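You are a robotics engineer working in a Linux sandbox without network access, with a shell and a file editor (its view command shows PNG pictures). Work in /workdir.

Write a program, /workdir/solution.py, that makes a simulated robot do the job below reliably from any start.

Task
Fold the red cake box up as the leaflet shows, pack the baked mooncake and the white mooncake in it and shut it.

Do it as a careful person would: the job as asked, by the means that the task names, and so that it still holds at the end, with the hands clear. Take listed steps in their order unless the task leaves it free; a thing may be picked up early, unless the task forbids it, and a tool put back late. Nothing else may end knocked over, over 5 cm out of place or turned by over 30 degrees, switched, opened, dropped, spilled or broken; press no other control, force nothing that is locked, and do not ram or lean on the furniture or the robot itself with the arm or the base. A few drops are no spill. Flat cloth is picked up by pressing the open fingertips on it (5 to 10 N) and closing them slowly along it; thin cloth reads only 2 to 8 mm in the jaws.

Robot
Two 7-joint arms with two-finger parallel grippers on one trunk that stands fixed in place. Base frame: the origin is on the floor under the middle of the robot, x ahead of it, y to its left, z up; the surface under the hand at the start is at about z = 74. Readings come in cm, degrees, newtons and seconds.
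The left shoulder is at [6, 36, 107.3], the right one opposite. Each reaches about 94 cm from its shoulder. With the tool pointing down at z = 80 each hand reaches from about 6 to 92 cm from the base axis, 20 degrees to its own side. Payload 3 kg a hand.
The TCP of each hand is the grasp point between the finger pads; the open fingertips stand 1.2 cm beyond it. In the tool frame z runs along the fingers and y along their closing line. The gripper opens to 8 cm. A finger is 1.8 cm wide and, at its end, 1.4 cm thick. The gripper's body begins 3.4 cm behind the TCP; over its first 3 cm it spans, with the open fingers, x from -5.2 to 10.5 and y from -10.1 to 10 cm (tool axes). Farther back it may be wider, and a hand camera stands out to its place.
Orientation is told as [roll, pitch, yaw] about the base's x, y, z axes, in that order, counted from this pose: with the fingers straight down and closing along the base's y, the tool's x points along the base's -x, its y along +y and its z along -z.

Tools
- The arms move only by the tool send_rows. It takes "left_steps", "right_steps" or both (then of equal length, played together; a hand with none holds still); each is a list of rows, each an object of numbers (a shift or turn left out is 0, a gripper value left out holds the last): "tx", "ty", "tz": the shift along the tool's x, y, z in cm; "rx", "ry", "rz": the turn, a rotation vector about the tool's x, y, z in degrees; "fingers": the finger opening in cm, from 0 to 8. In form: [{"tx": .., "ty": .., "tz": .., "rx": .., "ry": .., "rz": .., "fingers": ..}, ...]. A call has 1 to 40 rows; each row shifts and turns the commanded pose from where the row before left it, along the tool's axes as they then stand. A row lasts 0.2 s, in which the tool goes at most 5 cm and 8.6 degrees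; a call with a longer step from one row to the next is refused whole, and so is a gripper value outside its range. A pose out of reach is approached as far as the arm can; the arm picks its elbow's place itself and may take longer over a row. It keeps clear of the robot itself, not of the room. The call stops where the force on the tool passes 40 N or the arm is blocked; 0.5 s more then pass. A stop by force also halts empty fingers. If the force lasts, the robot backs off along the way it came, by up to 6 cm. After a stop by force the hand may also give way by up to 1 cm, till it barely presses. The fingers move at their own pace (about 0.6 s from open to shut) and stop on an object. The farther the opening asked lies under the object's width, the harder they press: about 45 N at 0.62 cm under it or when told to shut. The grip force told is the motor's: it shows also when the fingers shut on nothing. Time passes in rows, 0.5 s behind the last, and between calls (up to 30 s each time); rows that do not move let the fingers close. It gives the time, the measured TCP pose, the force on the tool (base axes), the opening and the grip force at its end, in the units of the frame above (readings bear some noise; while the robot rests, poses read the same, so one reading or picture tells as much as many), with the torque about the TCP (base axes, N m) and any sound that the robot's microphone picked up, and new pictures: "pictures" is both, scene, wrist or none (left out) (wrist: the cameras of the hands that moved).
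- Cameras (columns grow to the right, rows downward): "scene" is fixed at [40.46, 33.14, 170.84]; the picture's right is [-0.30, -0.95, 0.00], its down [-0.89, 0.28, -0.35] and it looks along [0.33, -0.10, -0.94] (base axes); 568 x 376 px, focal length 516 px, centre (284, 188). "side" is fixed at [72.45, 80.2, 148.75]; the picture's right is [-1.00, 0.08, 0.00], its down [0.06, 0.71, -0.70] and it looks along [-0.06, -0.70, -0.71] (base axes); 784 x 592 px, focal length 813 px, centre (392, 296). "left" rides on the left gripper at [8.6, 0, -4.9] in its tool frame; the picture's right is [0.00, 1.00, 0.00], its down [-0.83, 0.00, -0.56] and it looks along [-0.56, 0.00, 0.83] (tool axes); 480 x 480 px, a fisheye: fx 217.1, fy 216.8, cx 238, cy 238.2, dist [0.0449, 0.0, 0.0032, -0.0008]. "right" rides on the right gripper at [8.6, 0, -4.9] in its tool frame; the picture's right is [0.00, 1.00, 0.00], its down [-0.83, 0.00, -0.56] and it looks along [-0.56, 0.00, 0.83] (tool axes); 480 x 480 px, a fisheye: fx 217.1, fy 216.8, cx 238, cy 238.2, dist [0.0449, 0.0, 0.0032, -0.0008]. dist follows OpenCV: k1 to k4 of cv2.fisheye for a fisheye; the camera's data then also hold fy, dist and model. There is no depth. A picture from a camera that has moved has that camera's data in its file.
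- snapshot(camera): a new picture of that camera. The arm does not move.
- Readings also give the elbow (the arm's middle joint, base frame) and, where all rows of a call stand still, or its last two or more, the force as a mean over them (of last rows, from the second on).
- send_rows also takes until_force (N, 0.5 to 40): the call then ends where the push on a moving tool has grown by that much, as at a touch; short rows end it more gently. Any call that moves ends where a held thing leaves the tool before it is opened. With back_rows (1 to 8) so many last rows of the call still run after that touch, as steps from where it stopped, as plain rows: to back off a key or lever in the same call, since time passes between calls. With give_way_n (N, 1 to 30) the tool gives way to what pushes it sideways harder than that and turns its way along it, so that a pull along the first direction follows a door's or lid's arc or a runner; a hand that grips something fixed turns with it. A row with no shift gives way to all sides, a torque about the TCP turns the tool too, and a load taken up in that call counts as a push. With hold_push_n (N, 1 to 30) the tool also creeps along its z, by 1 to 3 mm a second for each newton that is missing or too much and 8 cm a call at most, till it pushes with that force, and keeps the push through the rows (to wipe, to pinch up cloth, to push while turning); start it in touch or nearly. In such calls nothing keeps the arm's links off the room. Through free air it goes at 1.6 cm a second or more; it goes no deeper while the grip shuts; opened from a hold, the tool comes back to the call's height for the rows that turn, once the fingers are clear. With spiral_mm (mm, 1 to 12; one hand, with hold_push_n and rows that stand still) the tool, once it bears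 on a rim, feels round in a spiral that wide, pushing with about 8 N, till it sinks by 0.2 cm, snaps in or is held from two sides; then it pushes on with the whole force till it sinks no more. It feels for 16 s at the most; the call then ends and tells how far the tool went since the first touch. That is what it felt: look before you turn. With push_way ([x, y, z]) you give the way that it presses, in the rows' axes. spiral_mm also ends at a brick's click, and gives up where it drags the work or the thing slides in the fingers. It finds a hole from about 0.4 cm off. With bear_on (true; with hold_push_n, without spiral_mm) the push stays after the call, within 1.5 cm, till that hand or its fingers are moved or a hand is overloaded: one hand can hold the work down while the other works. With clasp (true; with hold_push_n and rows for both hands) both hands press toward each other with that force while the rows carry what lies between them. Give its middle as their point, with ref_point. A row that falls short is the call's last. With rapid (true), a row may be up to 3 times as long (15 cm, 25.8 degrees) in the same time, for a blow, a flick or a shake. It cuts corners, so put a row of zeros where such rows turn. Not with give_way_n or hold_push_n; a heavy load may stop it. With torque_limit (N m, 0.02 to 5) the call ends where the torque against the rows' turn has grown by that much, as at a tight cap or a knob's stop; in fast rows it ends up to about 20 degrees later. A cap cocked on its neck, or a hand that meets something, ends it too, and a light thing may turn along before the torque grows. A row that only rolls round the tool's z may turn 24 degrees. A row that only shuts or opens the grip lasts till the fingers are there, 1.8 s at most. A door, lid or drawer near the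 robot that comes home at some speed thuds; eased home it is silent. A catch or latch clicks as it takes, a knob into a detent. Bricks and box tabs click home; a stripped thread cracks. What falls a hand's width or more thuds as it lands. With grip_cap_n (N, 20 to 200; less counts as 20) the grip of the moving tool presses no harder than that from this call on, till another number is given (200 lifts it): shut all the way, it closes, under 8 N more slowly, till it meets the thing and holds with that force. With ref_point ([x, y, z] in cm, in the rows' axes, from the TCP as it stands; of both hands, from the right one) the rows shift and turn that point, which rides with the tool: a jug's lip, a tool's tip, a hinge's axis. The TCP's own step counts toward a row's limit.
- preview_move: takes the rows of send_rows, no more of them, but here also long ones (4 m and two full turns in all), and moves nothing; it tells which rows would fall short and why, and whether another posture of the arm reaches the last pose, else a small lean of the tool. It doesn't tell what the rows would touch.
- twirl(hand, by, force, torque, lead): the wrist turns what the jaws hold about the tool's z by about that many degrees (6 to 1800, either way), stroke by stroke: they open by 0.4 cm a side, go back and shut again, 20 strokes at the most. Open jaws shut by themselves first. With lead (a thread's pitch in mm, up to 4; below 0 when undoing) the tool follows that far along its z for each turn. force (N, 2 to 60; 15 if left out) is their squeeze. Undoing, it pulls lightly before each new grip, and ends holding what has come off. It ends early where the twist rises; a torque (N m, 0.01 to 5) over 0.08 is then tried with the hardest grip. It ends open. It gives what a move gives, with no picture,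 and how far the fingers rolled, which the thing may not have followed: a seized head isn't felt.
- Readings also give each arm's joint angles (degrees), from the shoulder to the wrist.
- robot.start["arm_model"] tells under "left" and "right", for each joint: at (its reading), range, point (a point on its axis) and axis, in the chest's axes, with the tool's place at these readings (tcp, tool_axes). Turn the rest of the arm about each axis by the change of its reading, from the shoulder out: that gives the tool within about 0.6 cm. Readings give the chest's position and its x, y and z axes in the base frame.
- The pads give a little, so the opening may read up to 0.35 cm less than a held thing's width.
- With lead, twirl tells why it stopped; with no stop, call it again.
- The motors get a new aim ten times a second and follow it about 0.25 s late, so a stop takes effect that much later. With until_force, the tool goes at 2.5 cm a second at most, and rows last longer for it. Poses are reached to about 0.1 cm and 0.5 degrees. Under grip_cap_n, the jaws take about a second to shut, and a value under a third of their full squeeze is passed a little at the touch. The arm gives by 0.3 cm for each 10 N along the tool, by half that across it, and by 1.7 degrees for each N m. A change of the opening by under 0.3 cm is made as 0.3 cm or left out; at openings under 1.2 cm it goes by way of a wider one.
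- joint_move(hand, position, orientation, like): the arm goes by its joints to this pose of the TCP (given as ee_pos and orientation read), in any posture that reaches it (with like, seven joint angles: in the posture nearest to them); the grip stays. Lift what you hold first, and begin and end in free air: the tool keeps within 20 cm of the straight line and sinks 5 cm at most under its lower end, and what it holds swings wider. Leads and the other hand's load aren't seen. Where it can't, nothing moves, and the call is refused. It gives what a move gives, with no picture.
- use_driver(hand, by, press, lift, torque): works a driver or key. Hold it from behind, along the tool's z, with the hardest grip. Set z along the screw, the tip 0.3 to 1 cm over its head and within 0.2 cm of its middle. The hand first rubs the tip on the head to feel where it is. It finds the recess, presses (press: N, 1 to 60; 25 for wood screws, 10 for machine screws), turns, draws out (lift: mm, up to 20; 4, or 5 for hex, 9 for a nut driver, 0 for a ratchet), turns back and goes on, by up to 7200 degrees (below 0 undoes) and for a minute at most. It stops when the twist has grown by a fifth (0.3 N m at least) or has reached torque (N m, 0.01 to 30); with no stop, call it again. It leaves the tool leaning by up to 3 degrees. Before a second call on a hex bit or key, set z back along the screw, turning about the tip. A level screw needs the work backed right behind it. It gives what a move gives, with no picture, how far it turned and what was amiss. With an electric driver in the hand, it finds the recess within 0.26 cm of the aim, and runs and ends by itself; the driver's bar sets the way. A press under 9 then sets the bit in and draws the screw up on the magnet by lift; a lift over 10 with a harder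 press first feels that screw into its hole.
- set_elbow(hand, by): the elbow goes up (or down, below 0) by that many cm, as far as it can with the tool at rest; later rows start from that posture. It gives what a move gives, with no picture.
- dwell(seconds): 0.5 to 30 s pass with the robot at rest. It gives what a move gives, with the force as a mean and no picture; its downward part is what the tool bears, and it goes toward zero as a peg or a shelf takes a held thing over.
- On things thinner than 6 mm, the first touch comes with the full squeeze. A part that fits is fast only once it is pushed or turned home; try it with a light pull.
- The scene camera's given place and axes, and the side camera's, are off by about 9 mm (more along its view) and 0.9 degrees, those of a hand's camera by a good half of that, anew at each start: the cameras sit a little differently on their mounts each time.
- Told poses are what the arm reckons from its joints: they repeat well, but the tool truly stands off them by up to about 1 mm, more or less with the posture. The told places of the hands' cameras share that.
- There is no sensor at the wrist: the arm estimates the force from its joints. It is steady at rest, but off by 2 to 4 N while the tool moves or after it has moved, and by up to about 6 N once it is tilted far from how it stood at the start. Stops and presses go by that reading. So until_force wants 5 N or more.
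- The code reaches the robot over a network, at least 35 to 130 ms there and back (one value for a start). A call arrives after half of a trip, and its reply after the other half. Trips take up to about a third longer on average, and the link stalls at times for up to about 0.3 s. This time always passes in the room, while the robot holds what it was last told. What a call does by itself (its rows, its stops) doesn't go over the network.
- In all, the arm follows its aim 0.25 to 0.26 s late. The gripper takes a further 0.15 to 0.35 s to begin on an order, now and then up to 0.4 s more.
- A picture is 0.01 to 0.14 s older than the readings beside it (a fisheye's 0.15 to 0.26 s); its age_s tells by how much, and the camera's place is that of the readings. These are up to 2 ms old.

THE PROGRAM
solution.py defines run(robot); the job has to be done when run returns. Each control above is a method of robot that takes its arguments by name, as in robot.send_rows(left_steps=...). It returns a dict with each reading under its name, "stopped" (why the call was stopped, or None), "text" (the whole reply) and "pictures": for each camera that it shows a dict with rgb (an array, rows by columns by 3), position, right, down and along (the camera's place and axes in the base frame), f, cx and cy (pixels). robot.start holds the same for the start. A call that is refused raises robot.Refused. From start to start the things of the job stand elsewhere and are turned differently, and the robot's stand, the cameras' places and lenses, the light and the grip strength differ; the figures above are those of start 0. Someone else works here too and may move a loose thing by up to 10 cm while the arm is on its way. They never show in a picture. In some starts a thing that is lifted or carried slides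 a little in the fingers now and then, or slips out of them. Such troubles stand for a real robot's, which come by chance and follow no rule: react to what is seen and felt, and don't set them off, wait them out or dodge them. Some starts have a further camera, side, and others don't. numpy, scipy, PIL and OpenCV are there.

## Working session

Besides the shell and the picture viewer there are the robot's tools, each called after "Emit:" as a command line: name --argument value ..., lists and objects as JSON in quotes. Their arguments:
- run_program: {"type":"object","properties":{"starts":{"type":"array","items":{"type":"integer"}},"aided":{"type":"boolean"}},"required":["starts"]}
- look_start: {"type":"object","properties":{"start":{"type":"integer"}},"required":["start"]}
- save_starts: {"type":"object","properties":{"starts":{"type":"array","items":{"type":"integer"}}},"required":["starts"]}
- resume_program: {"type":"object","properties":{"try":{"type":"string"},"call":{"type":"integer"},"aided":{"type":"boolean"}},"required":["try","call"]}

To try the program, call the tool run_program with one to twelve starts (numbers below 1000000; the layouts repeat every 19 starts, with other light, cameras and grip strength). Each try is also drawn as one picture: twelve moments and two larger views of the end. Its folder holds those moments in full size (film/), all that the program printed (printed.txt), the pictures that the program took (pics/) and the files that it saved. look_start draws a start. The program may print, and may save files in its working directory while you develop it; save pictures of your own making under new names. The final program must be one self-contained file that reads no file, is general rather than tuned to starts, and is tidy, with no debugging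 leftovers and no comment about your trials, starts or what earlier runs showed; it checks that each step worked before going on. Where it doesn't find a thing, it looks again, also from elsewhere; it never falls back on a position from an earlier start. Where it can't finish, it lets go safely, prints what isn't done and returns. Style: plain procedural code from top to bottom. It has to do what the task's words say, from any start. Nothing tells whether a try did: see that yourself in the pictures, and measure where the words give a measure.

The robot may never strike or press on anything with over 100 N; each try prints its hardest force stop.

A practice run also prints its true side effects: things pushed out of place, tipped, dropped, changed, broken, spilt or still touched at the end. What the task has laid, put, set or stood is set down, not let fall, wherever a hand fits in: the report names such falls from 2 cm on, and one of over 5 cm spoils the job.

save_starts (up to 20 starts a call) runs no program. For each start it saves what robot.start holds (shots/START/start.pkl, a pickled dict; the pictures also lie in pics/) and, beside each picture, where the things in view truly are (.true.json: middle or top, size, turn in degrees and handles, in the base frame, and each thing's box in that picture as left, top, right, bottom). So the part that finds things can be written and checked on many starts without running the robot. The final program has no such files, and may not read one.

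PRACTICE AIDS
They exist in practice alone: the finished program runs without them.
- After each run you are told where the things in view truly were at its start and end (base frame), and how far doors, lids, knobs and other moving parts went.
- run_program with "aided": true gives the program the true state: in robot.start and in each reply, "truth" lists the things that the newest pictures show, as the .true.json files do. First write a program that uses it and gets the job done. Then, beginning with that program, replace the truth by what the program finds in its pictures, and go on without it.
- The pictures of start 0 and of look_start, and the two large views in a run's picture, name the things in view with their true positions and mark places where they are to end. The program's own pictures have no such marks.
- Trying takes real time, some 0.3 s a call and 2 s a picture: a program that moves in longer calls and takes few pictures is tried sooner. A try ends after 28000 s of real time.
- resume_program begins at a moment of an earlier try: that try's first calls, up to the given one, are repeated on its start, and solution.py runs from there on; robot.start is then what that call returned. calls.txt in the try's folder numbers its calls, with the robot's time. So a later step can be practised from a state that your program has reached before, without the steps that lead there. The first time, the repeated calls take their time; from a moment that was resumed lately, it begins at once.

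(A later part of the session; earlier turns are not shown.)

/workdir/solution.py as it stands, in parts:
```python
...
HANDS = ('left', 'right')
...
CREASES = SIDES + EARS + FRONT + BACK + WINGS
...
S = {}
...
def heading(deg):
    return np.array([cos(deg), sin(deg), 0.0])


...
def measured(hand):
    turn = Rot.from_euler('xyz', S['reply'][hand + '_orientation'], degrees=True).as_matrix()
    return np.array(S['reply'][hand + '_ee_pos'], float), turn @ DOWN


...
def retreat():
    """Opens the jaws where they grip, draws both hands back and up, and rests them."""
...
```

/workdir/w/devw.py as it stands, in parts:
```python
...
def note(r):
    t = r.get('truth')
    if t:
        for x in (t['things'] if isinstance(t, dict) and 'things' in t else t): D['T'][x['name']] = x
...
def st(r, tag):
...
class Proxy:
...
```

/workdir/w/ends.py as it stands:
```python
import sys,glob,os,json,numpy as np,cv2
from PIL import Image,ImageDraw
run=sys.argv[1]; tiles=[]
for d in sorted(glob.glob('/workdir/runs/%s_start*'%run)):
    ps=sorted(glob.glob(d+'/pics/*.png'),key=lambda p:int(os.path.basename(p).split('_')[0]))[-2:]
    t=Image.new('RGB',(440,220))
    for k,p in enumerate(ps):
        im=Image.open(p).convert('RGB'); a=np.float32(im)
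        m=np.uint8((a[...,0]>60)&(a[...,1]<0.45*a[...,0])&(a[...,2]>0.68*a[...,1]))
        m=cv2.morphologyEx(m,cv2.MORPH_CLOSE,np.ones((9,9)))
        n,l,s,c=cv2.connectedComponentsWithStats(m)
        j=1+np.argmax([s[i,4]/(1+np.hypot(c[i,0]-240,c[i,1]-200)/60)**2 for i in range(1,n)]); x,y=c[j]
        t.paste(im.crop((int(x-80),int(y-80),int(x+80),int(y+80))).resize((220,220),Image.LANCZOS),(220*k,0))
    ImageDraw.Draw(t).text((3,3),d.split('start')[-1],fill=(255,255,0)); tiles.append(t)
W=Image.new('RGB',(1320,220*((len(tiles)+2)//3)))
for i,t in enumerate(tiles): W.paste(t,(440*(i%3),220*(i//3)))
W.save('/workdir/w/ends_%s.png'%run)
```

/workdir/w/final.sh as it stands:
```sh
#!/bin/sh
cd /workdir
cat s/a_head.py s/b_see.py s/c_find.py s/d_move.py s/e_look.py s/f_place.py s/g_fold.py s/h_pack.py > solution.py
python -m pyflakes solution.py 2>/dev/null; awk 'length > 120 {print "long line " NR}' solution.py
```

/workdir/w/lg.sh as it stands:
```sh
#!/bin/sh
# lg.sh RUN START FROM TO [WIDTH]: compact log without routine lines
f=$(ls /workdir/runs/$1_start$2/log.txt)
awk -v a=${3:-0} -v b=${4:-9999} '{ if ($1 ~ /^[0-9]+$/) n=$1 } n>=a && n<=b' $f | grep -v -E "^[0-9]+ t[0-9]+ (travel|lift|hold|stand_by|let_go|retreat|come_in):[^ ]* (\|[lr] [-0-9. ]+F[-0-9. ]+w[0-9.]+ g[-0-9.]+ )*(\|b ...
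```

View /workdir/w/ends_061.png

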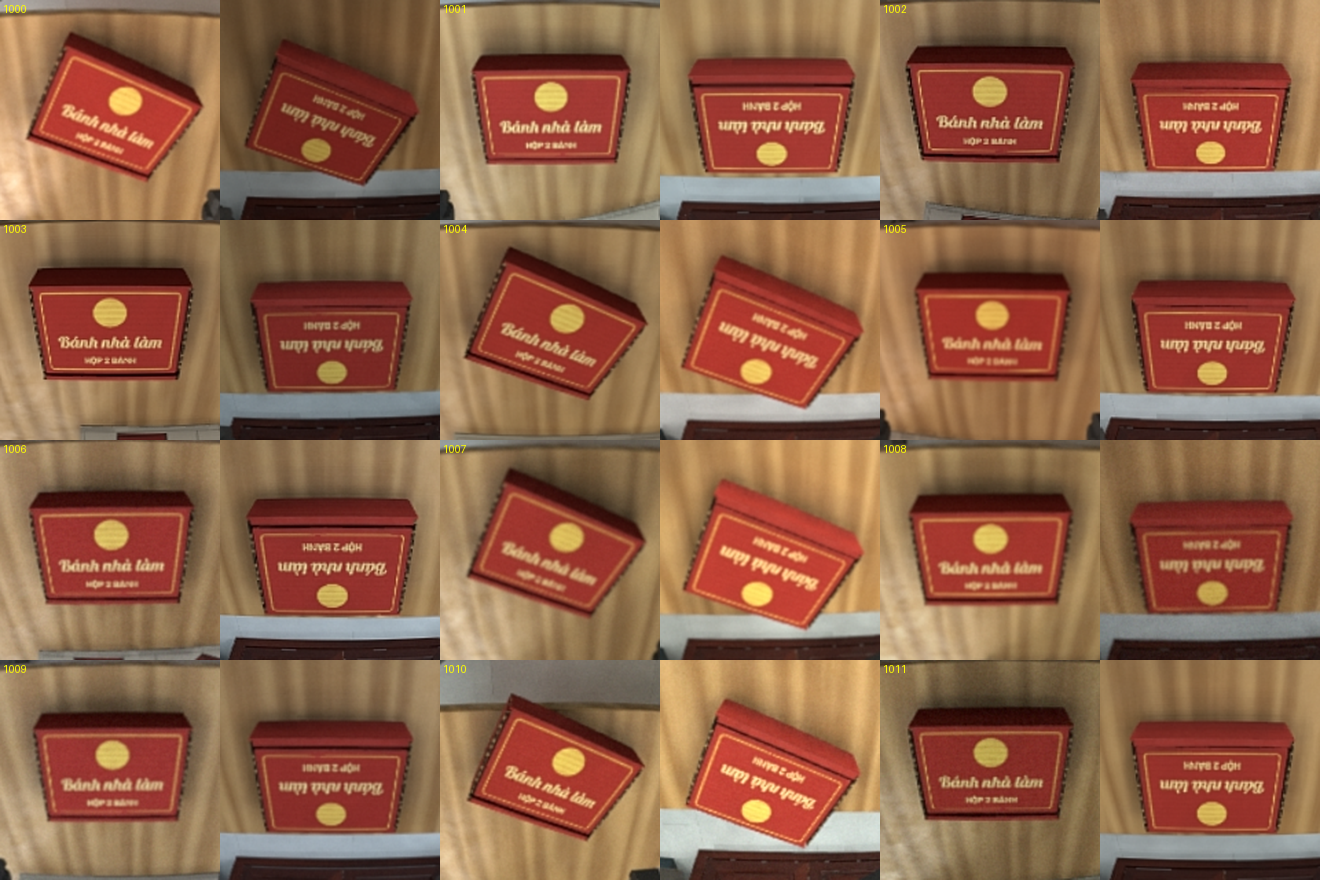

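```bash
cd /workdir; cat w/devw.py | head -60; cat w/mk2.sh
```

```text
# ================================================================ development wrapper
import json, sys, time, traceback
np.set_printoptions(precision=2, suppress=True, linewidth=200)
D = {'T': {}, 'n': 0, 'last': {}, 'log': None}
TN = {'front': 'front wall', 'back': 'back wall', 'lid': 'lid', 'flap': 'lid flap', 'top': 'front wall top', 'inner': 'inner wall'}
def log(*a):
    if D['log'] is None: D['log'] = open('log.txt', 'w')
    print(*a, file=D['log']); D['log'].flush()
def note(r):
    t = r.get('truth')
    if t:
        for x in (t['things'] if isinstance(t, dict) and 'things' in t else t): D['T'][x['name']] = x
def extra(r):
    return ' / '.join(l for l in r['text'].split('\n') if not l.startswith(('left_', 'right_', 'chest', 'clock', 'stops so', 'left joints', 'right joints')))[:330]
def angles():
    return {''.join(w[0] for w in n[13:].split()): t['now'] for n, t in D['T'].items() if 'now' in t}
def true_box():
    b = D['T'].get('red cake box')
    if b is None: return S['box']['x'], S['box']['y'], S['box']['yaw'], 0, 0
    return b['centre'][0], b['centre'][1], wrap(b['yaw'] - 90), b['tilt'], b['centre'][2] - 74
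def stack():
    f, names = sys._getframe(3), []
    while f and f.f_code.co_name != 'carry_out':
        if f.f_code.co_name not in ('move', 'go', 'attempt', '<lambda>', '<genexpr>', '<listcomp>', 'call', 'wrapped'): names.append('%s' % f.f_code.co_name + (':%d' % f.f_lineno if not names else ''))
        f = f.f_back
    return '<'.join(names[:3])
def st(r, tag):
    x, y, yaw, tilt, z = true_box(); c = np.array([x, y, 74.0]); u, v = heading(yaw), heading(yaw + 90)
    o = '%d t%.0f %s' % (D['n'], r['clock'], tag)
    for h in HANDS:
        p = np.array(r[h + '_ee_pos']) - c; F = np.array(r[h + '_wrist_force'])
        if p[2] < 21: o += ' |%s %.2f %.2f %.2f F %.0f %.0f %.0f w%.2f g%.1f' % (h[0], p @ u, p @ v, p[2], F @ u, F @ v, F[2], r[h + '_grip_width'], r[h + '_gripper_force'])
    b = (round(x, 1), round(y, 1), round(yaw), round(tilt))
    if b != D.get('b'): o += ' |box %s %s y%s t%s' % b
    D['b'] = b
    ch = {k: a for k, a in angles().items() if abs(D['last'].get(k, 0) - a) > 0.9}
    D['last'].update(ch)
    log(o, ' '.join('%s=%.0f' % kv for kv in sorted(ch.items())), extra(r))
class Proxy:
    def __init__(self, robot): self.r = robot; self.Refused = robot.Refused; self.start = robot.start
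    def __getattr__(self, name):
        def call(*a, **k):
            D['n'] += 1; D['name'] = name
            try: r = getattr(self.r, name)(*a, **k)
            except self.Refused as e:
                log(D['n'], 'REFUSED', name, e); raise
            note(r)
            if name != 'snapshot': open('texts.txt', 'a').write('--- %d\n%s\n' % (D['n'], r['text']))
            def inner(): st(r, stack())
            if name != 'snapshot': inner()
            if name == 'send_rows' and (r['stopped'] or 'out of reach' in r['text']):
                log('     joints', *[(h, np.round(r[h + '_joint angles']).astype(int).tolist(), np.round(r[h + '_ee_pos'], 1).tolist()) for h in HANDS])
            return r
        return call
def short(name): return name if isinstance(name, str) else name[0].replace(' ', '') + '%+d' % name[1]
def compare(tag, creases=()):
    x, y, yaw, tilt, z = true_box(); b = S['box']
    log('  ==', tag, 'err %.2f %.2f yaw %.1f' % (b['x'] - x, b['y'] - y, wrap(b['yaw'] - yaw)), 'at %.1f %.1f %.0f' % (b['x'], b['y'], b['yaw']),
#!/bin/sh
# mk2.sh [LAST] | mk2.sh RUN STEP [LAST]
cd /workdir
cat s/a_head.py s/b_see.py s/c_find.py s/d_move.py s/e_look.py s/f_place.py s/g_fold.py s/h_pack.py w/devw.py > solution.py
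if [ $# -ge 2 ]; then
  f=$(ls runs/$1*/state_$2.json)
  python - "$f" "${3:-99}" <<'P' >> solution.py
import json,sys
d=json.load(open(sys.argv[1])); print('RESUME =',repr(d)); print('LAST =',sys.argv[2]); print('resume',sys.argv[1].split('/')[1],'call',d['call'],file=sys.stderr)
P
else
  echo "RESUME = None; LAST = ${1:-99}" >> solution.py
fi
python -c "import ast;ast.parse(open('/workdir/solution.py').read())"
```

Emit:
run_program --starts '[1012,1013,1014,1015,1016,1017,1018]' --aided false

```text
start 1012: the program ran to its end; ended at 933 s after 413 calls; force stops 0; side effects: none; picture: runs/062_start1012/film.png
truly, at the start (base frame, cm): red cake box middle [53.9, -1.3, 74.1], turned 69.0 degrees; baked mooncake middle [89.2, -12.7, 76.1], turned -70.0 degrees; red cake box inside top [53.7, -1.2, 74.3], turned 69.0 degrees; white mooncake middle [89.2, -3.7, 76.1], turned -70.0 degrees; cake box leaflet middle [65.9, -42.0, 87.3], turned 178.0 degrees; red cake box right back ear middle [49.5, 12.3, 74.1], turned to 0.0 degrees (shut 90.0, open 0.0); red cake box right side middle [57.9, 9.0, 74.1], turned to 0.0 degrees (shut 90.0, open 0.0); red cake box right lid wing middle [40.8, 14.5, 74.1], turned to 0.0 degrees (shut 90.0, open 0.0); red cake box back wall middle [45.4, 2.0, 74.1], turned to -0.0 degrees (shut 90.0, open 0.0); red cake box right front ear middle [66.5, 5.6, 74.1], turned to -0.0 degrees (shut 90.0, open 0.0); red cake box lid middle [37.5, 5.1, 74.1], turned to -0.0 degrees (shut 90.0, open 0.0); red cake box left front ear middle [58.5, -15.0, 74.1], turned to -0.0 degrees (shut 90.0, open 0.0); red cake box front wall middle [62.3, -4.6, 74.1], turned to -0.0 degrees (shut 90.0, open 0.0); red cake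 box lid flap middle [29.9, 8.1, 74.1], turned to 0.0 degrees (shut 90.0, open 0.0); red cake box wall top middle [64.9, -5.6, 74.1], turned to -0.0 degrees (shut 90.0, open 0.0); red cake box left side middle [49.9, -11.6, 74.1], turned to -0.0 degrees (shut 90.0, open 0.0)
truly, at the end (base frame, cm): red cake box middle [52.5, 0.6, 74.1], turned 0.0 degrees; baked mooncake middle [49.0, 0.9, 75.6], turned -79.0 degrees; red cake box inside top [52.5, 0.8, 74.3], turned 0.0 degrees; white mooncake middle [55.7, 0.8, 75.6], turned -98.0 degrees; cake box leaflet middle [65.9, -42.0, 87.3], turned 178.0 degrees
truly, parts that move: red cake box right back ear turns from 90 (shut) to 0 (open) degrees: 0 at the start, -16.3 to 171.8 on the way, 89.5 at the end; red cake box right side turns from 90 (shut) to 0 (open) degrees: 0 at the start, 0 to 142.4 on the way, 90.6 at the end; red cake box right lid wing turns from 90 (shut) to 0 (open) degrees: 0 at the start, 0 to 172 on the way, 97.4 at the end; red cake box back wall turns from 90 (shut) to 0 (open) degrees: -0 at the start, -0 to 90.5 on the way, 87.5 at the end; red cake box right front ear turns from 90 (shut) to 0 (open) degrees: -0 at the start, -16.3 to 154.6 on the way, 89.6 at the end; red cake box lid turns from 90 (shut) to 0 (open) degrees: -0 at the start, -1.2 to 93.6 on the way, 93.6 at the end; red cake box left front ear turns from 90 (shut) to 0 (open) degrees: -0 at the start, -26.1 to 155.4 on the way, 89.6 at the end; red cake box front wall turns from 90 (shut) to 0 (open) degrees: -0 at the start, -0 to 91.4 on the way, 89.4 at the end
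The box is folded, packed and shut.

start 1013: the program ran to its end; ended at 986 s after 431 calls; force stops 0; side effects: none; picture: runs/062_start1013/film.png
truly, at the start (base frame, cm): red cake box middle [49.7, -12.6, 74.2], turned -78.0 degrees; baked mooncake middle [88.5, -14.0, 76.1], turned -73.0 degrees; red cake box inside top [49.9, -12.5, 74.3], turned -78.0 degrees; white mooncake middle [88.9, -5.0, 76.1], turned -73.0 degrees; red cake box left back ear middle [56.1, 0.1, 74.1], turned to 0.0 degrees (shut 90.0, open 0.0); red cake box left lid wing middle [65.0, 1.0, 74.2], turned to 0.0 degrees (shut 90.0, open 0.0); cake box leaflet middle [63.2, -40.9, 87.3], turned 168.0 degrees; red cake box left side middle [47.3, -1.8, 74.2], turned to 0.0 degrees (shut 90.0, open 0.0); red cake box right front ear middle [43.0, -25.4, 74.2], turned to -0.0 degrees (shut 90.0, open 0.0); red cake box right side middle [52.1, -23.4, 74.2], turned to 0.0 degrees (shut 90.0, open 0.0); red cake box lid middle [66.9, -8.8, 74.2], turned to 0.0 degrees (shut 90.0, open 0.0); red cake box back wall middle [58.6, -10.6, 74.1], turned to 0.0 degrees (shut 90.0, open 0.0); red cake box lid flap middle [74.8, -7.0, 74.2], turned to -0.0 degrees (shut 90.0, open 0.0); red cake box right back ear middle [60.9, -21.4, 74.1], turned to 0.0 degrees (shut 90.0, open 0.0); red cake box left front ear middle [38.3, -3.8, 74.2], turned to -0.0 degrees (shut 90.0, open 0.0); red cake box front wall middle [40.8, -14.5, 74.2], turned to -0.0 degrees (shut 90.0, open 0.0)
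truly, at the end (base frame, cm): red cake box middle [52.7, 0.5, 74.1], turned 0.0 degrees; baked mooncake middle [49.2, 0.6, 75.6], turned -86.0 degrees; red cake box inside top [52.7, 0.7, 74.3], turned 0.0 degrees; white mooncake middle [56.2, 0.7, 75.6], turned -105.0 degrees; cake box leaflet middle [63.2, -40.9, 87.3], turned 168.0 degrees
truly, parts that move: red cake box left back ear turns from 90 (shut) to 0 (open) degrees: 0 at the start, -17.4 to 172 on the way, 89.5 at the end; red cake box left lid wing turns from 90 (shut) to 0 (open) degrees: 0 at the start, 0 to 172 on the way, 91.6 at the end; red cake box left side turns from 90 (shut) to 0 (open) degrees: 0 at the start, 0 to 142.8 on the way, 89.2 at the end; red cake box right front ear turns from 90 (shut) to 0 (open) degrees: -0 at the start, -24.5 to 153.6 on the way, 89.6 at the end; red cake box right side turns from 90 (shut) to 0 (open) degrees: 0 at the start, 0 to 145.7 on the way, 89.8 at the end; red cake box lid turns from 90 (shut) to 0 (open) degrees: 0 at the start, -1.3 to 91.8 on the way, 91.8 at the end; red cake box back wall turns from 90 (shut) to 0 (open) degrees: 0 at the start, 0 to 90.6 on the way, 89.2 at the end; red cake box lid flap turns from 90 (shut) to 0 (open) degrees: -0 at the start, -0 to 105.6 on the way, 88.3 at the end
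The box is folded, packed and shut.

start 1014: the program ran to its end; ended at 946 s after 417 calls; force stops 0; side effects: none; picture: runs/062_start1014/film.png
truly, at the start (base frame, cm): red cake box middle [52.7, 6.2, 74.1], turned 80.0 degrees; baked mooncake middle [88.5, -6.2, 76.1], turned -31.0 degrees; red cake box inside top [52.5, 6.3, 74.3], turned 80.0 degrees; white mooncake middle [82.8, 0.8, 76.1], turned -31.0 degrees; cake box leaflet middle [57.8, -31.5, 87.3], turned -177.0 degrees; red cake box right side middle [54.7, 17.1, 74.1], turned to -0.0 degrees (shut 90.0, open 0.0); red cake box left front ear middle [59.8, -6.3, 74.1], turned to -0.0 degrees (shut 90.0, open 0.0); red cake box left side middle [50.7, -4.7, 74.1], turned to -0.0 degrees (shut 90.0, open 0.0); red cake box right back ear middle [45.8, 18.7, 74.1], turned to 0.0 degrees (shut 90.0, open 0.0); red cake box right front ear middle [63.8, 15.4, 74.1], turned to -0.0 degrees (shut 90.0, open 0.0); red cake box left back ear middle [41.8, -3.0, 74.1], turned to 0.0 degrees (shut 90.0, open 0.0); red cake box right lid wing middle [36.9, 19.3, 74.1], turned to 0.0 degrees (shut 90.0, open 0.0); red cake box front wall middle [61.6, 4.6, 74.1], turned to -0.0 degrees (shut 90.0, open 0.0); red cake box back wall middle [43.7, 7.9, 74.1], turned to -0.0 degrees (shut 90.0, open 0.0); red cake box wall top middle [64.3, 4.1, 74.1], turned to -0.0 degrees (shut 90.0, open 0.0); red cake box inner wall middle [66.9, 3.6, 74.1], turned to 0.0 degrees (shut 90.0, open 0.0)
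truly, at the end (base frame, cm): red cake box middle [53.3, 5.7, 74.1], turned 1.0 degrees; baked mooncake middle [49.6, 5.6, 75.6], turned -44.0 degrees; red cake box inside top [53.3, 5.8, 74.3], turned 1.0 degrees; white mooncake middle [57.0, 5.8, 75.6], turned -9.0 degrees; cake box leaflet middle [57.8, -31.5, 87.3], turned -177.0 degrees; red cake box left back ear middle [47.2, 11.9, 76.6], turned to 89.5 degrees (shut 90.0, open 0.0)
truly, parts that move: red cake box right side turns from 90 (shut) to 0 (open) degrees: -0 at the start, -0 to 143.9 on the way, 89.3 at the end; red cake box left front ear turns from 90 (shut) to 0 (open) degrees: -0 at the start, -23.1 to 154.6 on the way, 89.6 at the end; red cake box left side turns from 90 (shut) to 0 (open) degrees: -0 at the start, -0 to 145.1 on the way, 89.7 at the end; red cake box right back ear turns from 90 (shut) to 0 (open) degrees: 0 at the start, -20.3 to 172 on the way, 89.5 at the end; red cake box right front ear turns from 90 (shut) to 0 (open) degrees: -0 at the start, -20.4 to 153.5 on the way, 89.6 at the end; red cake box left back ear turns from 90 (shut) to 0 (open) degrees: 0 at the start, -23.1 to 172 on the way, 89.5 at the end; red cake box right lid wing turns from 90 (shut) to 0 (open) degrees: 0 at the start, 0 to 172 on the way, 97.2 at the end; red cake box front wall turns from 90 (shut) to 0 (open) degrees: -0 at the start, -0 to 91.1 on the way, 89.4 at the end
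The box is folded, packed and shut.

start 1015: the program ran to its end; ended at 967 s after 428 calls; force stops 0; side effects: none; picture: runs/062_start1015/film.png
truly, at the start (base frame, cm): red cake box middle [54.8, -1.5, 74.1], turned 118.0 degrees; baked mooncake middle [89.1, 4.6, 76.1], turned 85.0 degrees; red cake box inside top [54.7, -1.6, 74.3], turned 118.0 degrees; white mooncake middle [85.3, -3.5, 76.1], turned 85.0 degrees; cake box leaflet middle [57.5, -33.3, 87.3], turned -166.0 degrees; red cake box right front ear middle [57.8, 12.6, 74.1], turned to -0.0 degrees (shut 90.0, open 0.0); red cake box right side middle [49.6, 8.2, 74.1], turned to 0.0 degrees (shut 90.0, open 0.0); red cake box left lid wing middle [43.7, -18.8, 74.1], turned to 0.0 degrees (shut 90.0, open 0.0); red cake box left back ear middle [52.1, -15.5, 74.1], turned to 0.0 degrees (shut 90.0, open 0.0); red cake box inner wall middle [67.6, 5.3, 74.1], turned to 0.0 degrees (shut 90.0, open 0.0); red cake box wall top middle [65.2, 4.0, 74.1], turned to -0.0 degrees (shut 90.0, open 0.0); red cake box front wall middle [62.8, 2.7, 74.1], turned to -0.0 degrees (shut 90.0, open 0.0); red cake box left side middle [60.0, -11.3, 74.1], turned to 0.0 degrees (shut 90.0, open 0.0); red cake box lid middle [39.3, -9.9, 74.1], turned to -0.0 degrees (shut 90.0, open 0.0); red cake box back wall middle [46.8, -5.8, 74.1], turned to -0.0 degrees (shut 90.0, open 0.0); red cake box right back ear middle [41.7, 3.9, 74.1], turned to 0.0 degrees (shut 90.0, open 0.0)
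truly, at the end (base frame, cm): red cake box middle [52.5, 0.1, 74.1], turned -2.0 degrees; baked mooncake middle [48.8, 0.4, 75.6], turned 103.0 degrees; red cake box inside top [52.5, 0.3, 74.3], turned -2.0 degrees; white mooncake middle [56.4, 0.1, 75.6], turned 64.0 degrees; cake box leaflet middle [57.5, -33.3, 87.3], turned -166.0 degrees
truly, parts that move: red cake box right front ear turns from 90 (shut) to 0 (open) degrees: -0 at the start, -20.7 to 154.9 on the way, 89.6 at the end; red cake box right side turns from 90 (shut) to 0 (open) degrees: 0 at the start, 0 to 144.1 on the way, 90.6 at the end; red cake box left lid wing turns from 90 (shut) to 0 (open) degrees: 0 at the start, 0 to 172 on the way, 91.4 at the end; red cake box left back ear turns from 90 (shut) to 0 (open) degrees: 0 at the start, -22.9 to 172 on the way, 89.5 at the end; red cake box inner wall turns from 90 (shut) to 0 (open) degrees: 0 at the start, 0 to 105.8 on the way, 97.5 at the end; red cake box wall top turns from 90 (shut) to 0 (open) degrees: -0 at the start, -0 to 97.9 on the way, 81.5 at the end; red cake box front wall turns from 90 (shut) to 0 (open) degrees: -0 at the start, -0.1 to 91.3 on the way, 89.5 at the end; red cake box left side turns from 90 (shut) to 0 (open) degrees: 0 at the start, 0 to 145.1 on the way, 89.2 at the end
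The box is folded, packed and shut.

start 1016: the program ran to its end; ended at 960 s after 417 calls; force stops 0; side effects: none; picture: runs/062_start1016/film.png
truly, at the start (base frame, cm): red cake box middle [60.4, 0.0, 74.1], turned 105.0 degrees; baked mooncake middle [86.7, -4.7, 76.1], turned 81.0 degrees; red cake box inside top [60.2, -0.1, 74.3], turned 105.0 degrees; white mooncake middle [82.3, -12.6, 76.1], turned 81.0 degrees; cake box leaflet middle [61.2, -39.7, 87.3], turned -174.0 degrees; red cake box right front ear middle [66.5, 13.0, 74.1], turned to -0.0 degrees (shut 90.0, open 0.0); red cake box right side middle [57.5, 10.7, 74.1], turned to 0.0 degrees (shut 90.0, open 0.0); red cake box left back ear middle [54.6, -13.0, 74.1], turned to 0.0 degrees (shut 90.0, open 0.0); red cake box left side middle [63.3, -10.7, 74.1], turned to 0.0 degrees (shut 90.0, open 0.0); red cake box front wall middle [69.2, 2.3, 74.1], turned to -0.0 degrees (shut 90.0, open 0.0); red cake box wall top middle [71.8, 3.0, 74.1], turned to -0.0 degrees (shut 90.0, open 0.0); red cake box right back ear middle [48.8, 8.3, 74.1], turned to 0.0 degrees (shut 90.0, open 0.0); red cake box inner wall middle [74.4, 3.7, 74.1], turned to 0.0 degrees (shut 90.0, open 0.0); red cake box left lid wing middle [45.7, -14.3, 74.1], turned to 0.0 degrees (shut 90.0, open 0.0); red cake box left front ear middle [72.2, -8.3, 74.1], turned to -0.0 degrees (shut 90.0, open 0.0); red cake box back wall middle [51.6, -2.4, 74.1], turned to -0.0 degrees (shut 90.0, open 0.0)
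truly, at the end (base frame, cm): red cake box middle [52.7, 0.8, 74.1], turned 0.0 degrees; baked mooncake middle [49.2, 1.1, 75.6], turned 59.0 degrees; red cake box inside top [52.7, 1.0, 74.3], turned 0.0 degrees; white mooncake middle [56.7, 1.0, 75.6], turned 64.0 degrees; cake box leaflet middle [61.2, -39.7, 87.3], turned -174.0 degrees
truly, parts that move: red cake box right front ear turns from 90 (shut) to 0 (open) degrees: -0 at the start, -18.5 to 156.1 on the way, 89.6 at the end; red cake box right side turns from 90 (shut) to 0 (open) degrees: 0 at the start, 0 to 143.3 on the way, 89.3 at the end; red cake box left back ear turns from 90 (shut) to 0 (open) degrees: 0 at the start, -23.5 to 171.4 on the way, 89.5 at the end; red cake box left side turns from 90 (shut) to 0 (open) degrees: 0 at the start, 0 to 145.3 on the way, 90.9 at the end; red cake box front wall turns from 90 (shut) to 0 (open) degrees: -0 at the start, -0 to 91.3 on the way, 89.5 at the end; red cake box wall top turns from 90 (shut) to 0 (open) degrees: -0 at the start, -0 to 97.7 on the way, 82 at the end; red cake box right back ear turns from 90 (shut) to 0 (open) degrees: 0 at the start, -18.5 to 172 on the way, 89.5 at the end; red cake box inner wall turns from 90 (shut) to 0 (open) degrees: 0 at the start, 0 to 106.8 on the way, 97.1 at the end
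The box is folded, packed and shut.

start 1017: the program ran to its end; ended at 611 s after 275 calls; force stops 0; side effects: none; picture: runs/062_start1017/film.png
truly, at the start (base frame, cm): red cake box middle [56.8, 13.7, 74.1], turned 107.0 degrees; baked mooncake middle [76.7, 36.6, 76.1], turned -84.0 degrees; red cake box inside top [56.6, 13.6, 74.3], turned 107.0 degrees; white mooncake middle [78.8, 45.3, 76.1], turned -84.0 degrees; red cake box left back ear middle [51.4, 0.5, 74.1], turned to 0.0 degrees (shut 90.0, open 0.0); red cake box left lid wing middle [42.6, -1.1, 74.1], turned to 0.0 degrees (shut 90.0, open 0.0); red cake box back wall middle [48.1, 11.0, 74.1], turned to -0.0 degrees (shut 90.0, open 0.0); red cake box left side middle [60.0, 3.1, 74.1], turned to 0.0 degrees (shut 90.0, open 0.0); red cake box lid middle [39.9, 8.5, 74.1], turned to -0.0 degrees (shut 90.0, open 0.0); red cake box lid flap middle [32.2, 6.1, 74.1], turned to 0.0 degrees (shut 90.0, open 0.0); cake box leaflet middle [77.0, -7.7, 87.3], turned -134.0 degrees; red cake box left front ear middle [68.9, 5.8, 74.1], turned to -0.0 degrees (shut 90.0, open 0.0); red cake box right lid wing middle [36.7, 18.0, 74.1], turned to 0.0 degrees (shut 90.0, open 0.0); red cake box right back ear middle [44.9, 21.6, 74.1], turned to 0.0 degrees (shut 90.0, open 0.0); red cake box front wall middle [65.5, 16.3, 74.1], turned to -0.0 degrees (shut 90.0, open 0.0); red cake box right side middle [53.6, 24.3, 74.1], turned to 0.0 degrees (shut 90.0, open 0.0)
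truly, at the end (base frame, cm): red cake box middle [90.4, 21.5, 6.1], turned -110.0 degrees; baked mooncake middle [76.7, 36.6, 76.1], turned -84.0 degrees; white mooncake middle [78.8, 45.3, 76.1], turned -84.0 degrees
truly, parts that move: red cake box left back ear turns from 90 (shut) to 0 (open) degrees: 0 at the start, -18.9 to 145.7 on the way, 73.1 at the end; red cake box left lid wing turns from 90 (shut) to 0 (open) degrees: 0 at the start, 0 to 12.4 on the way, 1.4 at the end; red cake box back wall turns from 90 (shut) to 0 (open) degrees: -0 at the start, -0 to 17.3 on the way, 2.9 at the end; red cake box left side turns from 90 (shut) to 0 (open) degrees: 0 at the start, 0 to 143.5 on the way, 87.9 at the end; red cake box lid turns from 90 (shut) to 0 (open) degrees: -0 at the start, -1.3 to 0.1 on the way, -0.3 at the end; red cake box lid flap turns from 90 (shut) to 0 (open) degrees: 0 at the start, 0 to 0 on the way, 0 at the end; red cake box left front ear turns from 90 (shut) to 0 (open) degrees: -0 at the start, -18.9 to 148.9 on the way, 89.2 at the end; red cake box right lid wing turns from 90 (shut) to 0 (open) degrees: 0 at the start, 0 to 0.1 on the way, 0.1 at the end
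Not done: rolling the front wall over, folding the lid's wings up, folding the lid's flap up, raising the back wall, packing the baked mooncake, packing the white mooncake, shutting the lid (the box is not to be seen).

start 1018: the program ran to its end; ended at 959 s after 430 calls; force stops 0; side effects: none; picture: runs/062_start1018/film.png
truly, at the start (base frame, cm): red cake box middle [55.9, -6.9, 74.1], turned 107.0 degrees; baked mooncake middle [82.2, 5.3, 76.1], turned 122.0 degrees; red cake box inside top [55.8, -6.9, 74.3], turned 107.0 degrees; white mooncake middle [84.1, -3.5, 76.1], turned 122.0 degrees; cake box leaflet middle [67.4, -36.9, 87.3], turned -167.0 degrees; red cake box left back ear middle [50.6, -20.1, 74.1], turned to 0.0 degrees (shut 90.0, open 0.0); red cake box left lid wing middle [41.8, -21.8, 74.1], turned to 0.0 degrees (shut 90.0, open 0.0); red cake box left side middle [59.2, -17.4, 74.1], turned to 0.0 degrees (shut 90.0, open 0.0); red cake box right front ear middle [61.4, 6.5, 74.1], turned to -0.0 degrees (shut 90.0, open 0.0); red cake box right side middle [52.6, 3.7, 74.1], turned to 0.0 degrees (shut 90.0, open 0.0); red cake box back wall middle [47.3, -9.6, 74.1], turned to -0.0 degrees (shut 90.0, open 0.0); red cake box lid middle [39.1, -12.1, 74.1], turned to -0.0 degrees (shut 90.0, open 0.0); red cake box right back ear middle [44.0, 1.0, 74.1], turned to 0.0 degrees (shut 90.0, open 0.0); red cake box left front ear middle [68.1, -14.6, 74.1], turned to -0.0 degrees (shut 90.0, open 0.0); red cake box lid flap middle [31.4, -14.6, 74.1], turned to 0.0 degrees (shut 90.0, open 0.0); red cake box front wall middle [64.6, -4.1, 74.1], turned to -0.0 degrees (shut 90.0, open 0.0)
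truly, at the end (base frame, cm): red cake box middle [52.5, 0.7, 74.1], turned 0.0 degrees; baked mooncake middle [49.0, 0.6, 75.6], turned 143.0 degrees; red cake box inside top [52.5, 0.8, 74.3], turned 0.0 degrees; white mooncake middle [56.4, 0.5, 75.6], turned 105.0 degrees; cake box leaflet middle [67.4, -36.9, 87.3], turned -167.0 degrees
truly, parts that move: red cake box left back ear turns from 90 (shut) to 0 (open) degrees: 0 at the start, -19.5 to 172 on the way, 89.5 at the end; red cake box left lid wing turns from 90 (shut) to 0 (open) degrees: 0 at the start, 0 to 172 on the way, 91.9 at the end; red cake box left side turns from 90 (shut) to 0 (open) degrees: 0 at the start, 0 to 143.6 on the way, 89.3 at the end; red cake box right front ear turns from 90 (shut) to 0 (open) degrees: -0 at the start, -21.6 to 155.3 on the way, 89.6 at the end; red cake box right side turns from 90 (shut) to 0 (open) degrees: 0 at the start, 0 to 144.4 on the way, 90.4 at the end; red cake box back wall turns from 90 (shut) to 0 (open) degrees: -0 at the start, -0 to 90.6 on the way, 89.3 at the end; red cake box lid turns from 90 (shut) to 0 (open) degrees: -0 at the start, -1.3 to 91.7 on the way, 91.7 at the end; red cake box right back ear turns from 90 (shut) to 0 (open) degrees: 0 at the start, -21.6 to 171.2 on the way, 89.5 at the end
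The box is folded, packed and shut.
```

```bash
cd /workdir; ls runs/062_start1017/film; awk 'NR>=170' runs/062_start1017/calls.txt | awk '{printf "%s:%s:%s ", $1,$2,substr($4,1,4)}'; echo; ls runs/062_start1017/pics/*.png | xargs -n1 basename | tr '\n' ' '
```

```text
00_0s.png
01_21s.png
02_63s.png
03_81s.png
04_102s.png
05_149s.png
06_190s.png
07_271s.png
08_336s.png
09_419s.png
10_562s.png
11_611s.png
170:395.5:send 171:395.5:snap 172:395.6:snap 173:398.0:send 174:400.7:send 175:402.6:send 176:405.4:send 177:407.8:send 178:408.9:send 179:413.4:send 180:419.5:send 181:420.9:send 182:425.2:send 183:426.7:send 184:430.5:send 185:432.2:send 186:434.2:send 187:435.5:send 188:436.7:send 189:438.7:send 190:440.0:send 191:442.6:send 192:444.3:send 193:445.9:send 194:447.2:send 195:448.9:send 196:450.7:send 197:453.6:send 198:455.0:send 199:457.9:send 200:459.5:send 201:462.1:send 202:464.9:join 203:466.2:send 204:466.9:send 205:471.7:join 206:473.4:send 207:478.0:send 208:478.0:snap 209:478.1:snap 210:480.8:send 211:485.2:send 212:488.5:send 213:490.6:join 214:490.6:snap 215:491.6:send 216:493.4:send 217:497.1:send 218:499.4:join 219:499.4:snap 220:500.4:send 221:504.3:send 222:506.7:join 223:511.0:send 224:512.8:join 225:512.8:snap 226:513.8:send 227:518.3:send 228:519.9:join 229:524.1:send 230:527.0:join 231:527.1:snap 232:528.5:send 233:529.8:send 234:530.5:send 235:535.1:join 236:536.4:send 237:537.2:join 238:538.5:send 239:539.3:send 240:542.8:send 241:544.7:join 242:549.3:send 243:549.3:snap 244:549.4:snap 245:551.9:send 246:556.2:send 247:559.6:send 248:562.2:join 249:562.3:snap 250:563.2:send 251:565.0:send 252:568.7:send 253:571.0:join 254:571.1:snap 255:572.1:send 256:576.0:send 257:578.2:join 258:582.5:send 259:584.3:join 260:584.3:snap 261:585.3:send 262:589.8:send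 263:591.4:join 264:595.8:send 265:598.6:join 266:598.7:snap 267:600.1:send 268:601.4:send 269:602.2:send 270:606.7:join 271:608.1:send 272:608.8:join 273:610.2:send 274:611.3:send 
000_left.png 000_right.png 000_scene.png 000_side.png 008_scene.png 014_left.png 015_right.png 021_left.png 022_right.png 027_left.png 028_right.png 034_scene.png 043_scene.png 054_left.png 055_right.png 064_scene.png 073_left.png 074_right.png 098_left.png 099_right.png 141_left.png 142_right.png 191_left.png 192_right.png 208_left.png 209_right.png 249_left.png 250_right.png 255_scene.png 260_left.png 266_right.png 273_left.png 286_left.png 287_right.png 292_scene.png 297_left.png 303_right.png 310_left.png 
```

View /workdir/runs/062_start1017/film.png

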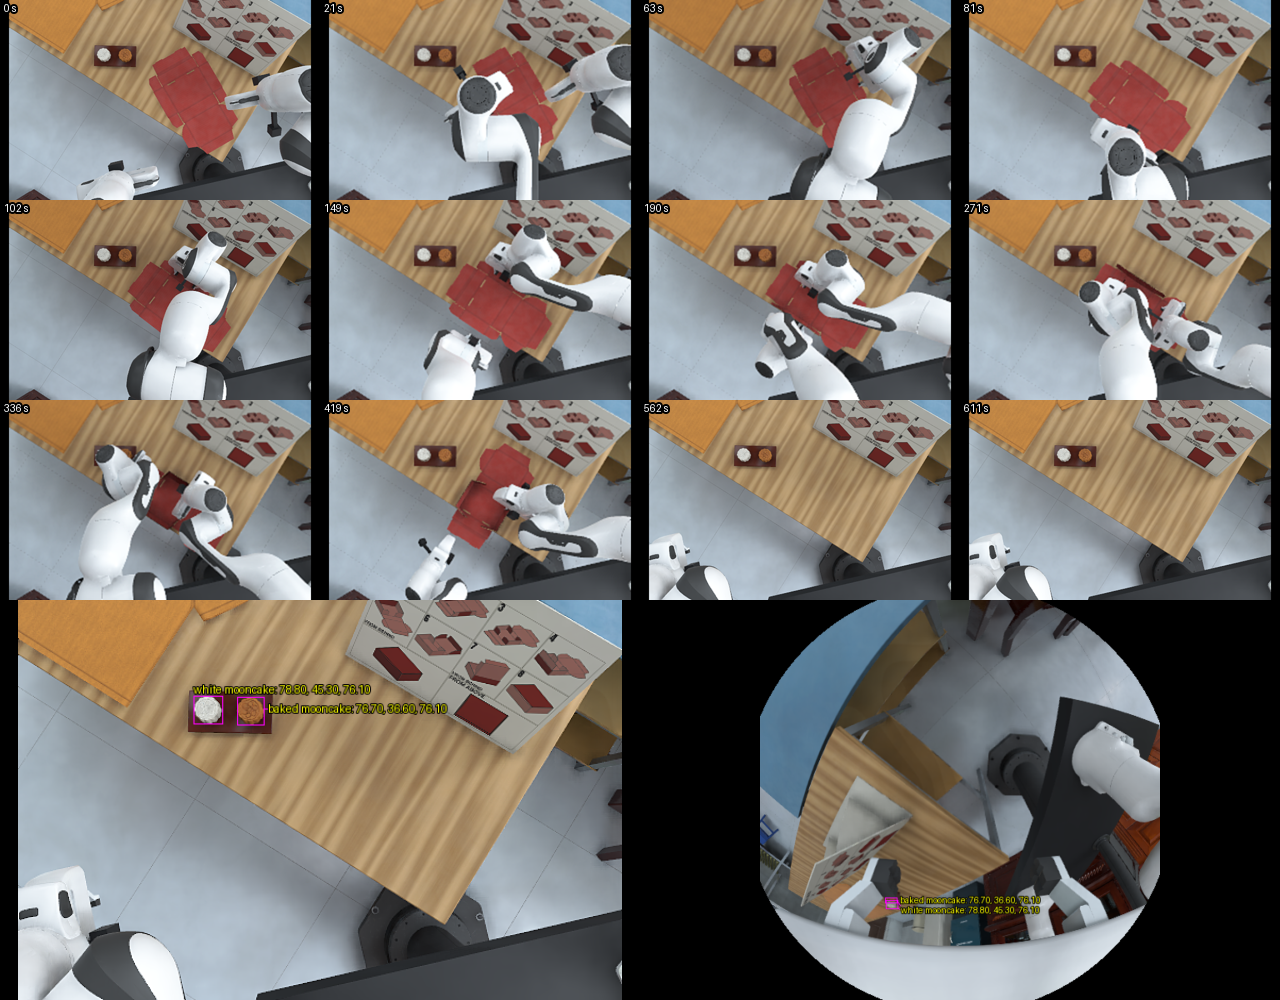

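```bash
cd /workdir; sh w/mk2.sh 3; tail -1 solution.py
```

```text
RESUME = None; LAST = 3
```

Emit:
run_program --starts '[1017]' --aided true

```text
start 1017: the program ran to its end; ended at 466 s after 205 calls; force stops 0; side effects: none; picture: runs/063_start1017/film.png
truly, at the start (base frame, cm): red cake box middle [56.8, 13.7, 74.1], turned 107.0 degrees; baked mooncake middle [76.7, 36.6, 76.1], turned -84.0 degrees; red cake box inside top [56.6, 13.6, 74.3], turned 107.0 degrees; white mooncake middle [78.8, 45.3, 76.1], turned -84.0 degrees; red cake box left back ear middle [51.4, 0.5, 74.1], turned to 0.0 degrees (shut 90.0, open 0.0); red cake box left lid wing middle [42.6, -1.1, 74.1], turned to 0.0 degrees (shut 90.0, open 0.0); red cake box back wall middle [48.1, 11.0, 74.1], turned to -0.0 degrees (shut 90.0, open 0.0); red cake box left side middle [60.0, 3.1, 74.1], turned to 0.0 degrees (shut 90.0, open 0.0); red cake box lid middle [39.9, 8.5, 74.1], turned to -0.0 degrees (shut 90.0, open 0.0); red cake box lid flap middle [32.2, 6.1, 74.1], turned to 0.0 degrees (shut 90.0, open 0.0); cake box leaflet middle [77.0, -7.7, 87.3], turned -134.0 degrees; red cake box left front ear middle [68.9, 5.8, 74.1], turned to -0.0 degrees (shut 90.0, open 0.0); red cake box right lid wing middle [36.7, 18.0, 74.1], turned to 0.0 degrees (shut 90.0, open 0.0); red cake box right back ear middle [44.9, 21.6, 74.1], turned to 0.0 degrees (shut 90.0, open 0.0); red cake box front wall middle [65.5, 16.3, 74.1], turned to -0.0 degrees (shut 90.0, open 0.0); red cake box right side middle [53.6, 24.3, 74.1], turned to 0.0 degrees (shut 90.0, open 0.0)
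truly, at the end (base frame, cm): red cake box middle [52.6, 25.7, 74.1], turned -135.0 degrees; baked mooncake middle [76.7, 36.6, 76.1], turned -84.0 degrees; red cake box inside top [52.7, 25.6, 74.3], turned -135.0 degrees; white mooncake middle [78.8, 45.3, 76.1], turned -84.0 degrees; red cake box wall top middle [48.1, 30.2, 79.0], turned to 81.2 degrees (shut 90.0, open 0.0); red cake box right front ear middle [44.0, 26.2, 76.6], turned to 89.6 degrees (shut 90.0, open 0.0); red cake box right side middle [46.4, 19.6, 76.6], turned to 88.9 degrees (shut 90.0, open 0.0); red cake box inner wall middle [48.4, 30.0, 76.7], turned to 97.9 degrees (shut 90.0, open 0.0); red cake box front wall middle [47.9, 30.5, 76.6], turned to 89.5 degrees (shut 90.0, open 0.0); red cake box right back ear middle [53.1, 16.6, 76.6], turned to 78.5 degrees (shut 90.0, open 0.0); cake box leaflet middle [77.0, -7.7, 87.3], turned -134.0 degrees; red cake box left front ear middle [52.2, 34.3, 76.6], turned to 89.6 degrees (shut 90.0, open 0.0); red cake box right lid wing middle [58.1, 6.0, 74.4], turned to 0.0 degrees (shut 90.0, open 0.0); red cake box lid flap middle [70.7, 7.5, 74.5], turned to -0.0 degrees (shut 90.0, open 0.0); red cake box lid middle [65.0, 13.2, 74.4], turned to -1.1 degrees (shut 90.0, open 0.0); red cake box left side middle [58.7, 31.9, 76.6], turned to 88.9 degrees (shut 90.0, open 0.0)
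truly, parts that move: red cake box left back ear turns from 90 (shut) to 0 (open) degrees: 0 at the start, -18.9 to 145.9 on the way, 73.6 at the end; red cake box left lid wing turns from 90 (shut) to 0 (open) degrees: 0 at the start, 0 to 11.5 on the way, 1.4 at the end; red cake box back wall turns from 90 (shut) to 0 (open) degrees: -0 at the start, -0 to 17 on the way, 2 at the end; red cake box left side turns from 90 (shut) to 0 (open) degrees: 0 at the start, 0 to 143.5 on the way, 88.9 at the end; red cake box lid turns from 90 (shut) to 0 (open) degrees: -0 at the start, -1.2 to 0.1 on the way, -1.1 at the end; red cake box lid flap turns from 90 (shut) to 0 (open) degrees: 0 at the start, 0 to 0 on the way, -0 at the end; red cake box left front ear turns from 90 (shut) to 0 (open) degrees: -0 at the start, -18.9 to 150.6 on the way, 89.6 at the end; red cake box right lid wing turns from 90 (shut) to 0 (open) degrees: 0 at the start, 0 to 0 on the way, 0 at the end
stopped after step 3
troubles None calls 205 clock 466
```

```bash
cd /workdir; sh w/lg.sh 063 1017 168 205 230; awk 'NR>=183 && NR<=200' runs/063_start1017/calls.txt | awk '{printf "%s:%s:%s ", $1,$2,substr($4,1,4)}'
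```

```text
  == look cpu 1.2 err -0.09 -0.04 yaw -0.3 at 52.1 25.2 135  | true lbe=74 lfe=76 ls=77 rbe=79 rfe=76 rs=67 | share 0.82
176 t404 grip_side:789 |r -4.13 9.81 3.10 F -0 2 2 w3.63 g0.0  
177 t407 grip_side:790 |r -4.16 9.78 3.12 F -0 2 3 w0.29 g23.5 rs=70 
178 t408 grip_side:793 |r -4.13 9.55 3.21 F -0 4 8 w0.29 g23.9 |box 52.3 25.2 y135 t0 rs=74 
182 t424 roll:1005<roll_front |l 14.46 -3.90 6.09 F 2 -1 -1 w5.46 g0.0 |r -4.35 9.50 3.18 F -3 1 6 w0.29 g24.2 |box 52.6 25.1 y133 t1 fw=58 iw=7 lfe=78 ls=75 rfe=78 wt=8 
183 t426 roll:1006<roll_front |l 14.38 -4.13 6.12 F 0 1 -2 w5.46 g0.0 |r -4.15 8.68 3.29 F -2 2 8 w0.29 g24.3 |box 52.6 25.1 y134 t0 fw=59 rfe=88 rs=90 
184 t429 roll:1007<roll_front |l 7.32 -3.64 6.08 F 5 1 2 w5.44 g0.2 |r -4.26 8.58 3.30 F -2 -1 6 w0.36 g24.2 |box 53.2 24.8 y130 t0 fw=91 iw=12 lfe=104 rfe=104 wt=42 
185 t431 roll:1008<roll_front |l 6.61 -3.62 5.38 F 3 1 6 w5.46 g0.1 |r -4.28 8.59 3.30 F -3 0 7 w0.36 g24.1 lfe=112 ls=81 wt=66 
186 t433 let_go:567 |l 6.56 -3.78 5.33 F 2 1 5 w5.50 g0.5 |r -4.15 8.58 3.38 F 2 1 1 w3.65 g0.1 |box 53.2 24.7 y131 t0 lfe=111 rfe=100 wt=67 
187 t434 let_go:568 |l 6.55 -3.79 5.33 F 2 1 5 w5.50 g0.7 |r -5.49 8.48 7.59 F 1 1 1 w3.65 g0.1 rfe=95 
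188 t436 roll:1010<roll_front |l 6.58 -3.72 5.30 F 2 1 5 w5.50 g0.7 |r -13.48 8.02 13.60 F 1 1 1 w3.65 g0.0 |box 53.3 24.7 y131 t0 iw=10 ls=82 rfe=93 wt=68 
189 t437 roll:1012<roll_front |l 5.92 -3.89 4.94 F 0 1 4 w4.41 g1.6 |r -13.64 7.95 13.61 F 1 -0 0 w3.65 g0.0 |box 53.1 24.8 y131 t0 fw=90 iw=10 lfe=103 ls=91 rfe=90 rs=89 wt=91 stopped in row 7 (left hand): the force on the tool c
     joints ('left', [141, -28, -145, 151, -9, -8, -135], [52.2, 31.8, 78.9]) ('right', [37, 37, 1, 95, 23, 53, -111], [56.0, 9.3, 87.6])
190 t439 roll:1014<roll_front |l 6.43 -3.82 5.37 F 1 1 2 w5.42 g0.3 |r -13.59 7.90 13.57 F 0 1 2 w3.65 g0.1 |box 53.1 24.7 y131 t0 fw=86 iw=7 lfe=92 ls=87 rfe=89 rs=88 wt=80 
191 t441 roll:1012<roll_front |l 5.81 -3.80 3.67 F -2 -1 5 w4.41 g1.2 |r -13.98 7.97 13.60 F -0 -0 0 w3.65 g0.0 |box 52.9 25.0 y131 t0 fw=88 iw=33 lfe=90 ls=90 rs=90 wt=97 
192 t443 roll:1018<roll_front |l 5.27 -3.93 3.14 F -0 1 6 w3.55 g1.3 |r -14.33 8.48 13.59 F 0 1 0 w3.65 g0.1 |box 52.5 25.5 y133 t0 iw=44 
193 t445 roll:1018<roll_front |l 5.63 -3.87 2.45 F -1 -0 5 w2.58 g1.6 |r -14.01 9.25 13.59 F 0 1 1 w3.65 g0.0 |box 52.7 25.7 y135 t0 iw=59 
194 t446 roll:1018<roll_front |l 5.88 -3.92 2.40 F -2 3 8 w2.06 g8.8 |r -14.09 9.20 13.59 F 0 -0 0 w3.65 g0.0 |box 52.6 25.7 y135 t0 iw=78 ls=89 rs=89 wt=86 
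195 t449 roll_front:1034 |l 6.38 -3.96 2.33 F -1 2 8 w0.94 g11.4 |r -14.09 9.19 13.60 F -0 -0 1 w3.65 g0.1 fw=90 iw=107 wt=74 
196 t451 roll_front:1037 |l 6.36 -3.97 1.76 F 1 2 17 w0.94 g11.0 |r -14.09 9.21 13.61 F 0 1 1 w3.65 g0.1 iw=99 wt=81 heard: click, click
197 t454 roll_front:1040 |l 6.41 -3.90 2.13 F -0 1 -1 w2.04 g0.0 |r -14.09 9.18 13.59 F 1 1 2 w3.65 g0.1 iw=98 
203 t466 straighten:498  
  == look cpu 1.9 err -0.11 0.01 yaw -0.2 at 52.5 25.7 135 front=88 | true fw=90 iw=98 lbe=74 lfe=90 ls=89 rbe=78 rfe=90 rs=89 wt=81 | share 0.75
183:425.6:send 184:429.3:send 185:431.1:send 186:433.0:send 187:434.4:send 188:435.5:send 189:437.4:send 190:438.7:send 191:441.4:send 192:443.1:send 193:444.7:send 194:446.5:send 195:449.0:send 196:450.8:send 197:453.7:send 198:455.5:send 199:456.8:send 200:458.5:send 
```

```bash
cd /workdir; cat > w/probe.py <<'EOF'

def run(robot):
    S.update(robot=Proxy(robot), reply=robot.start, table=74.0, mounts={}, gains={}, cakes={}, packed={}, clicks=0)
    S.update(out=heading(135), along=heading(45), edge=np.inf, folds={name: 0.0 for name in CREASES})
    S['aim'] = {hand: measured(hand) for hand in HANDS}
    S['box'] = {'x': 52.5, 'y': 25.5, 'yaw': 135.0, **S['folds']}
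    note(robot.start)
    for c in ('side', 'scene', 'left'): S['robot'].snapshot(camera=c)
    def inner(): st(robot.start, 'start')
    inner()
    retreat()
EOF
sh w/mk2.sh 3; cat w/probe.py >> solution.py
```

```text
(no output)
```

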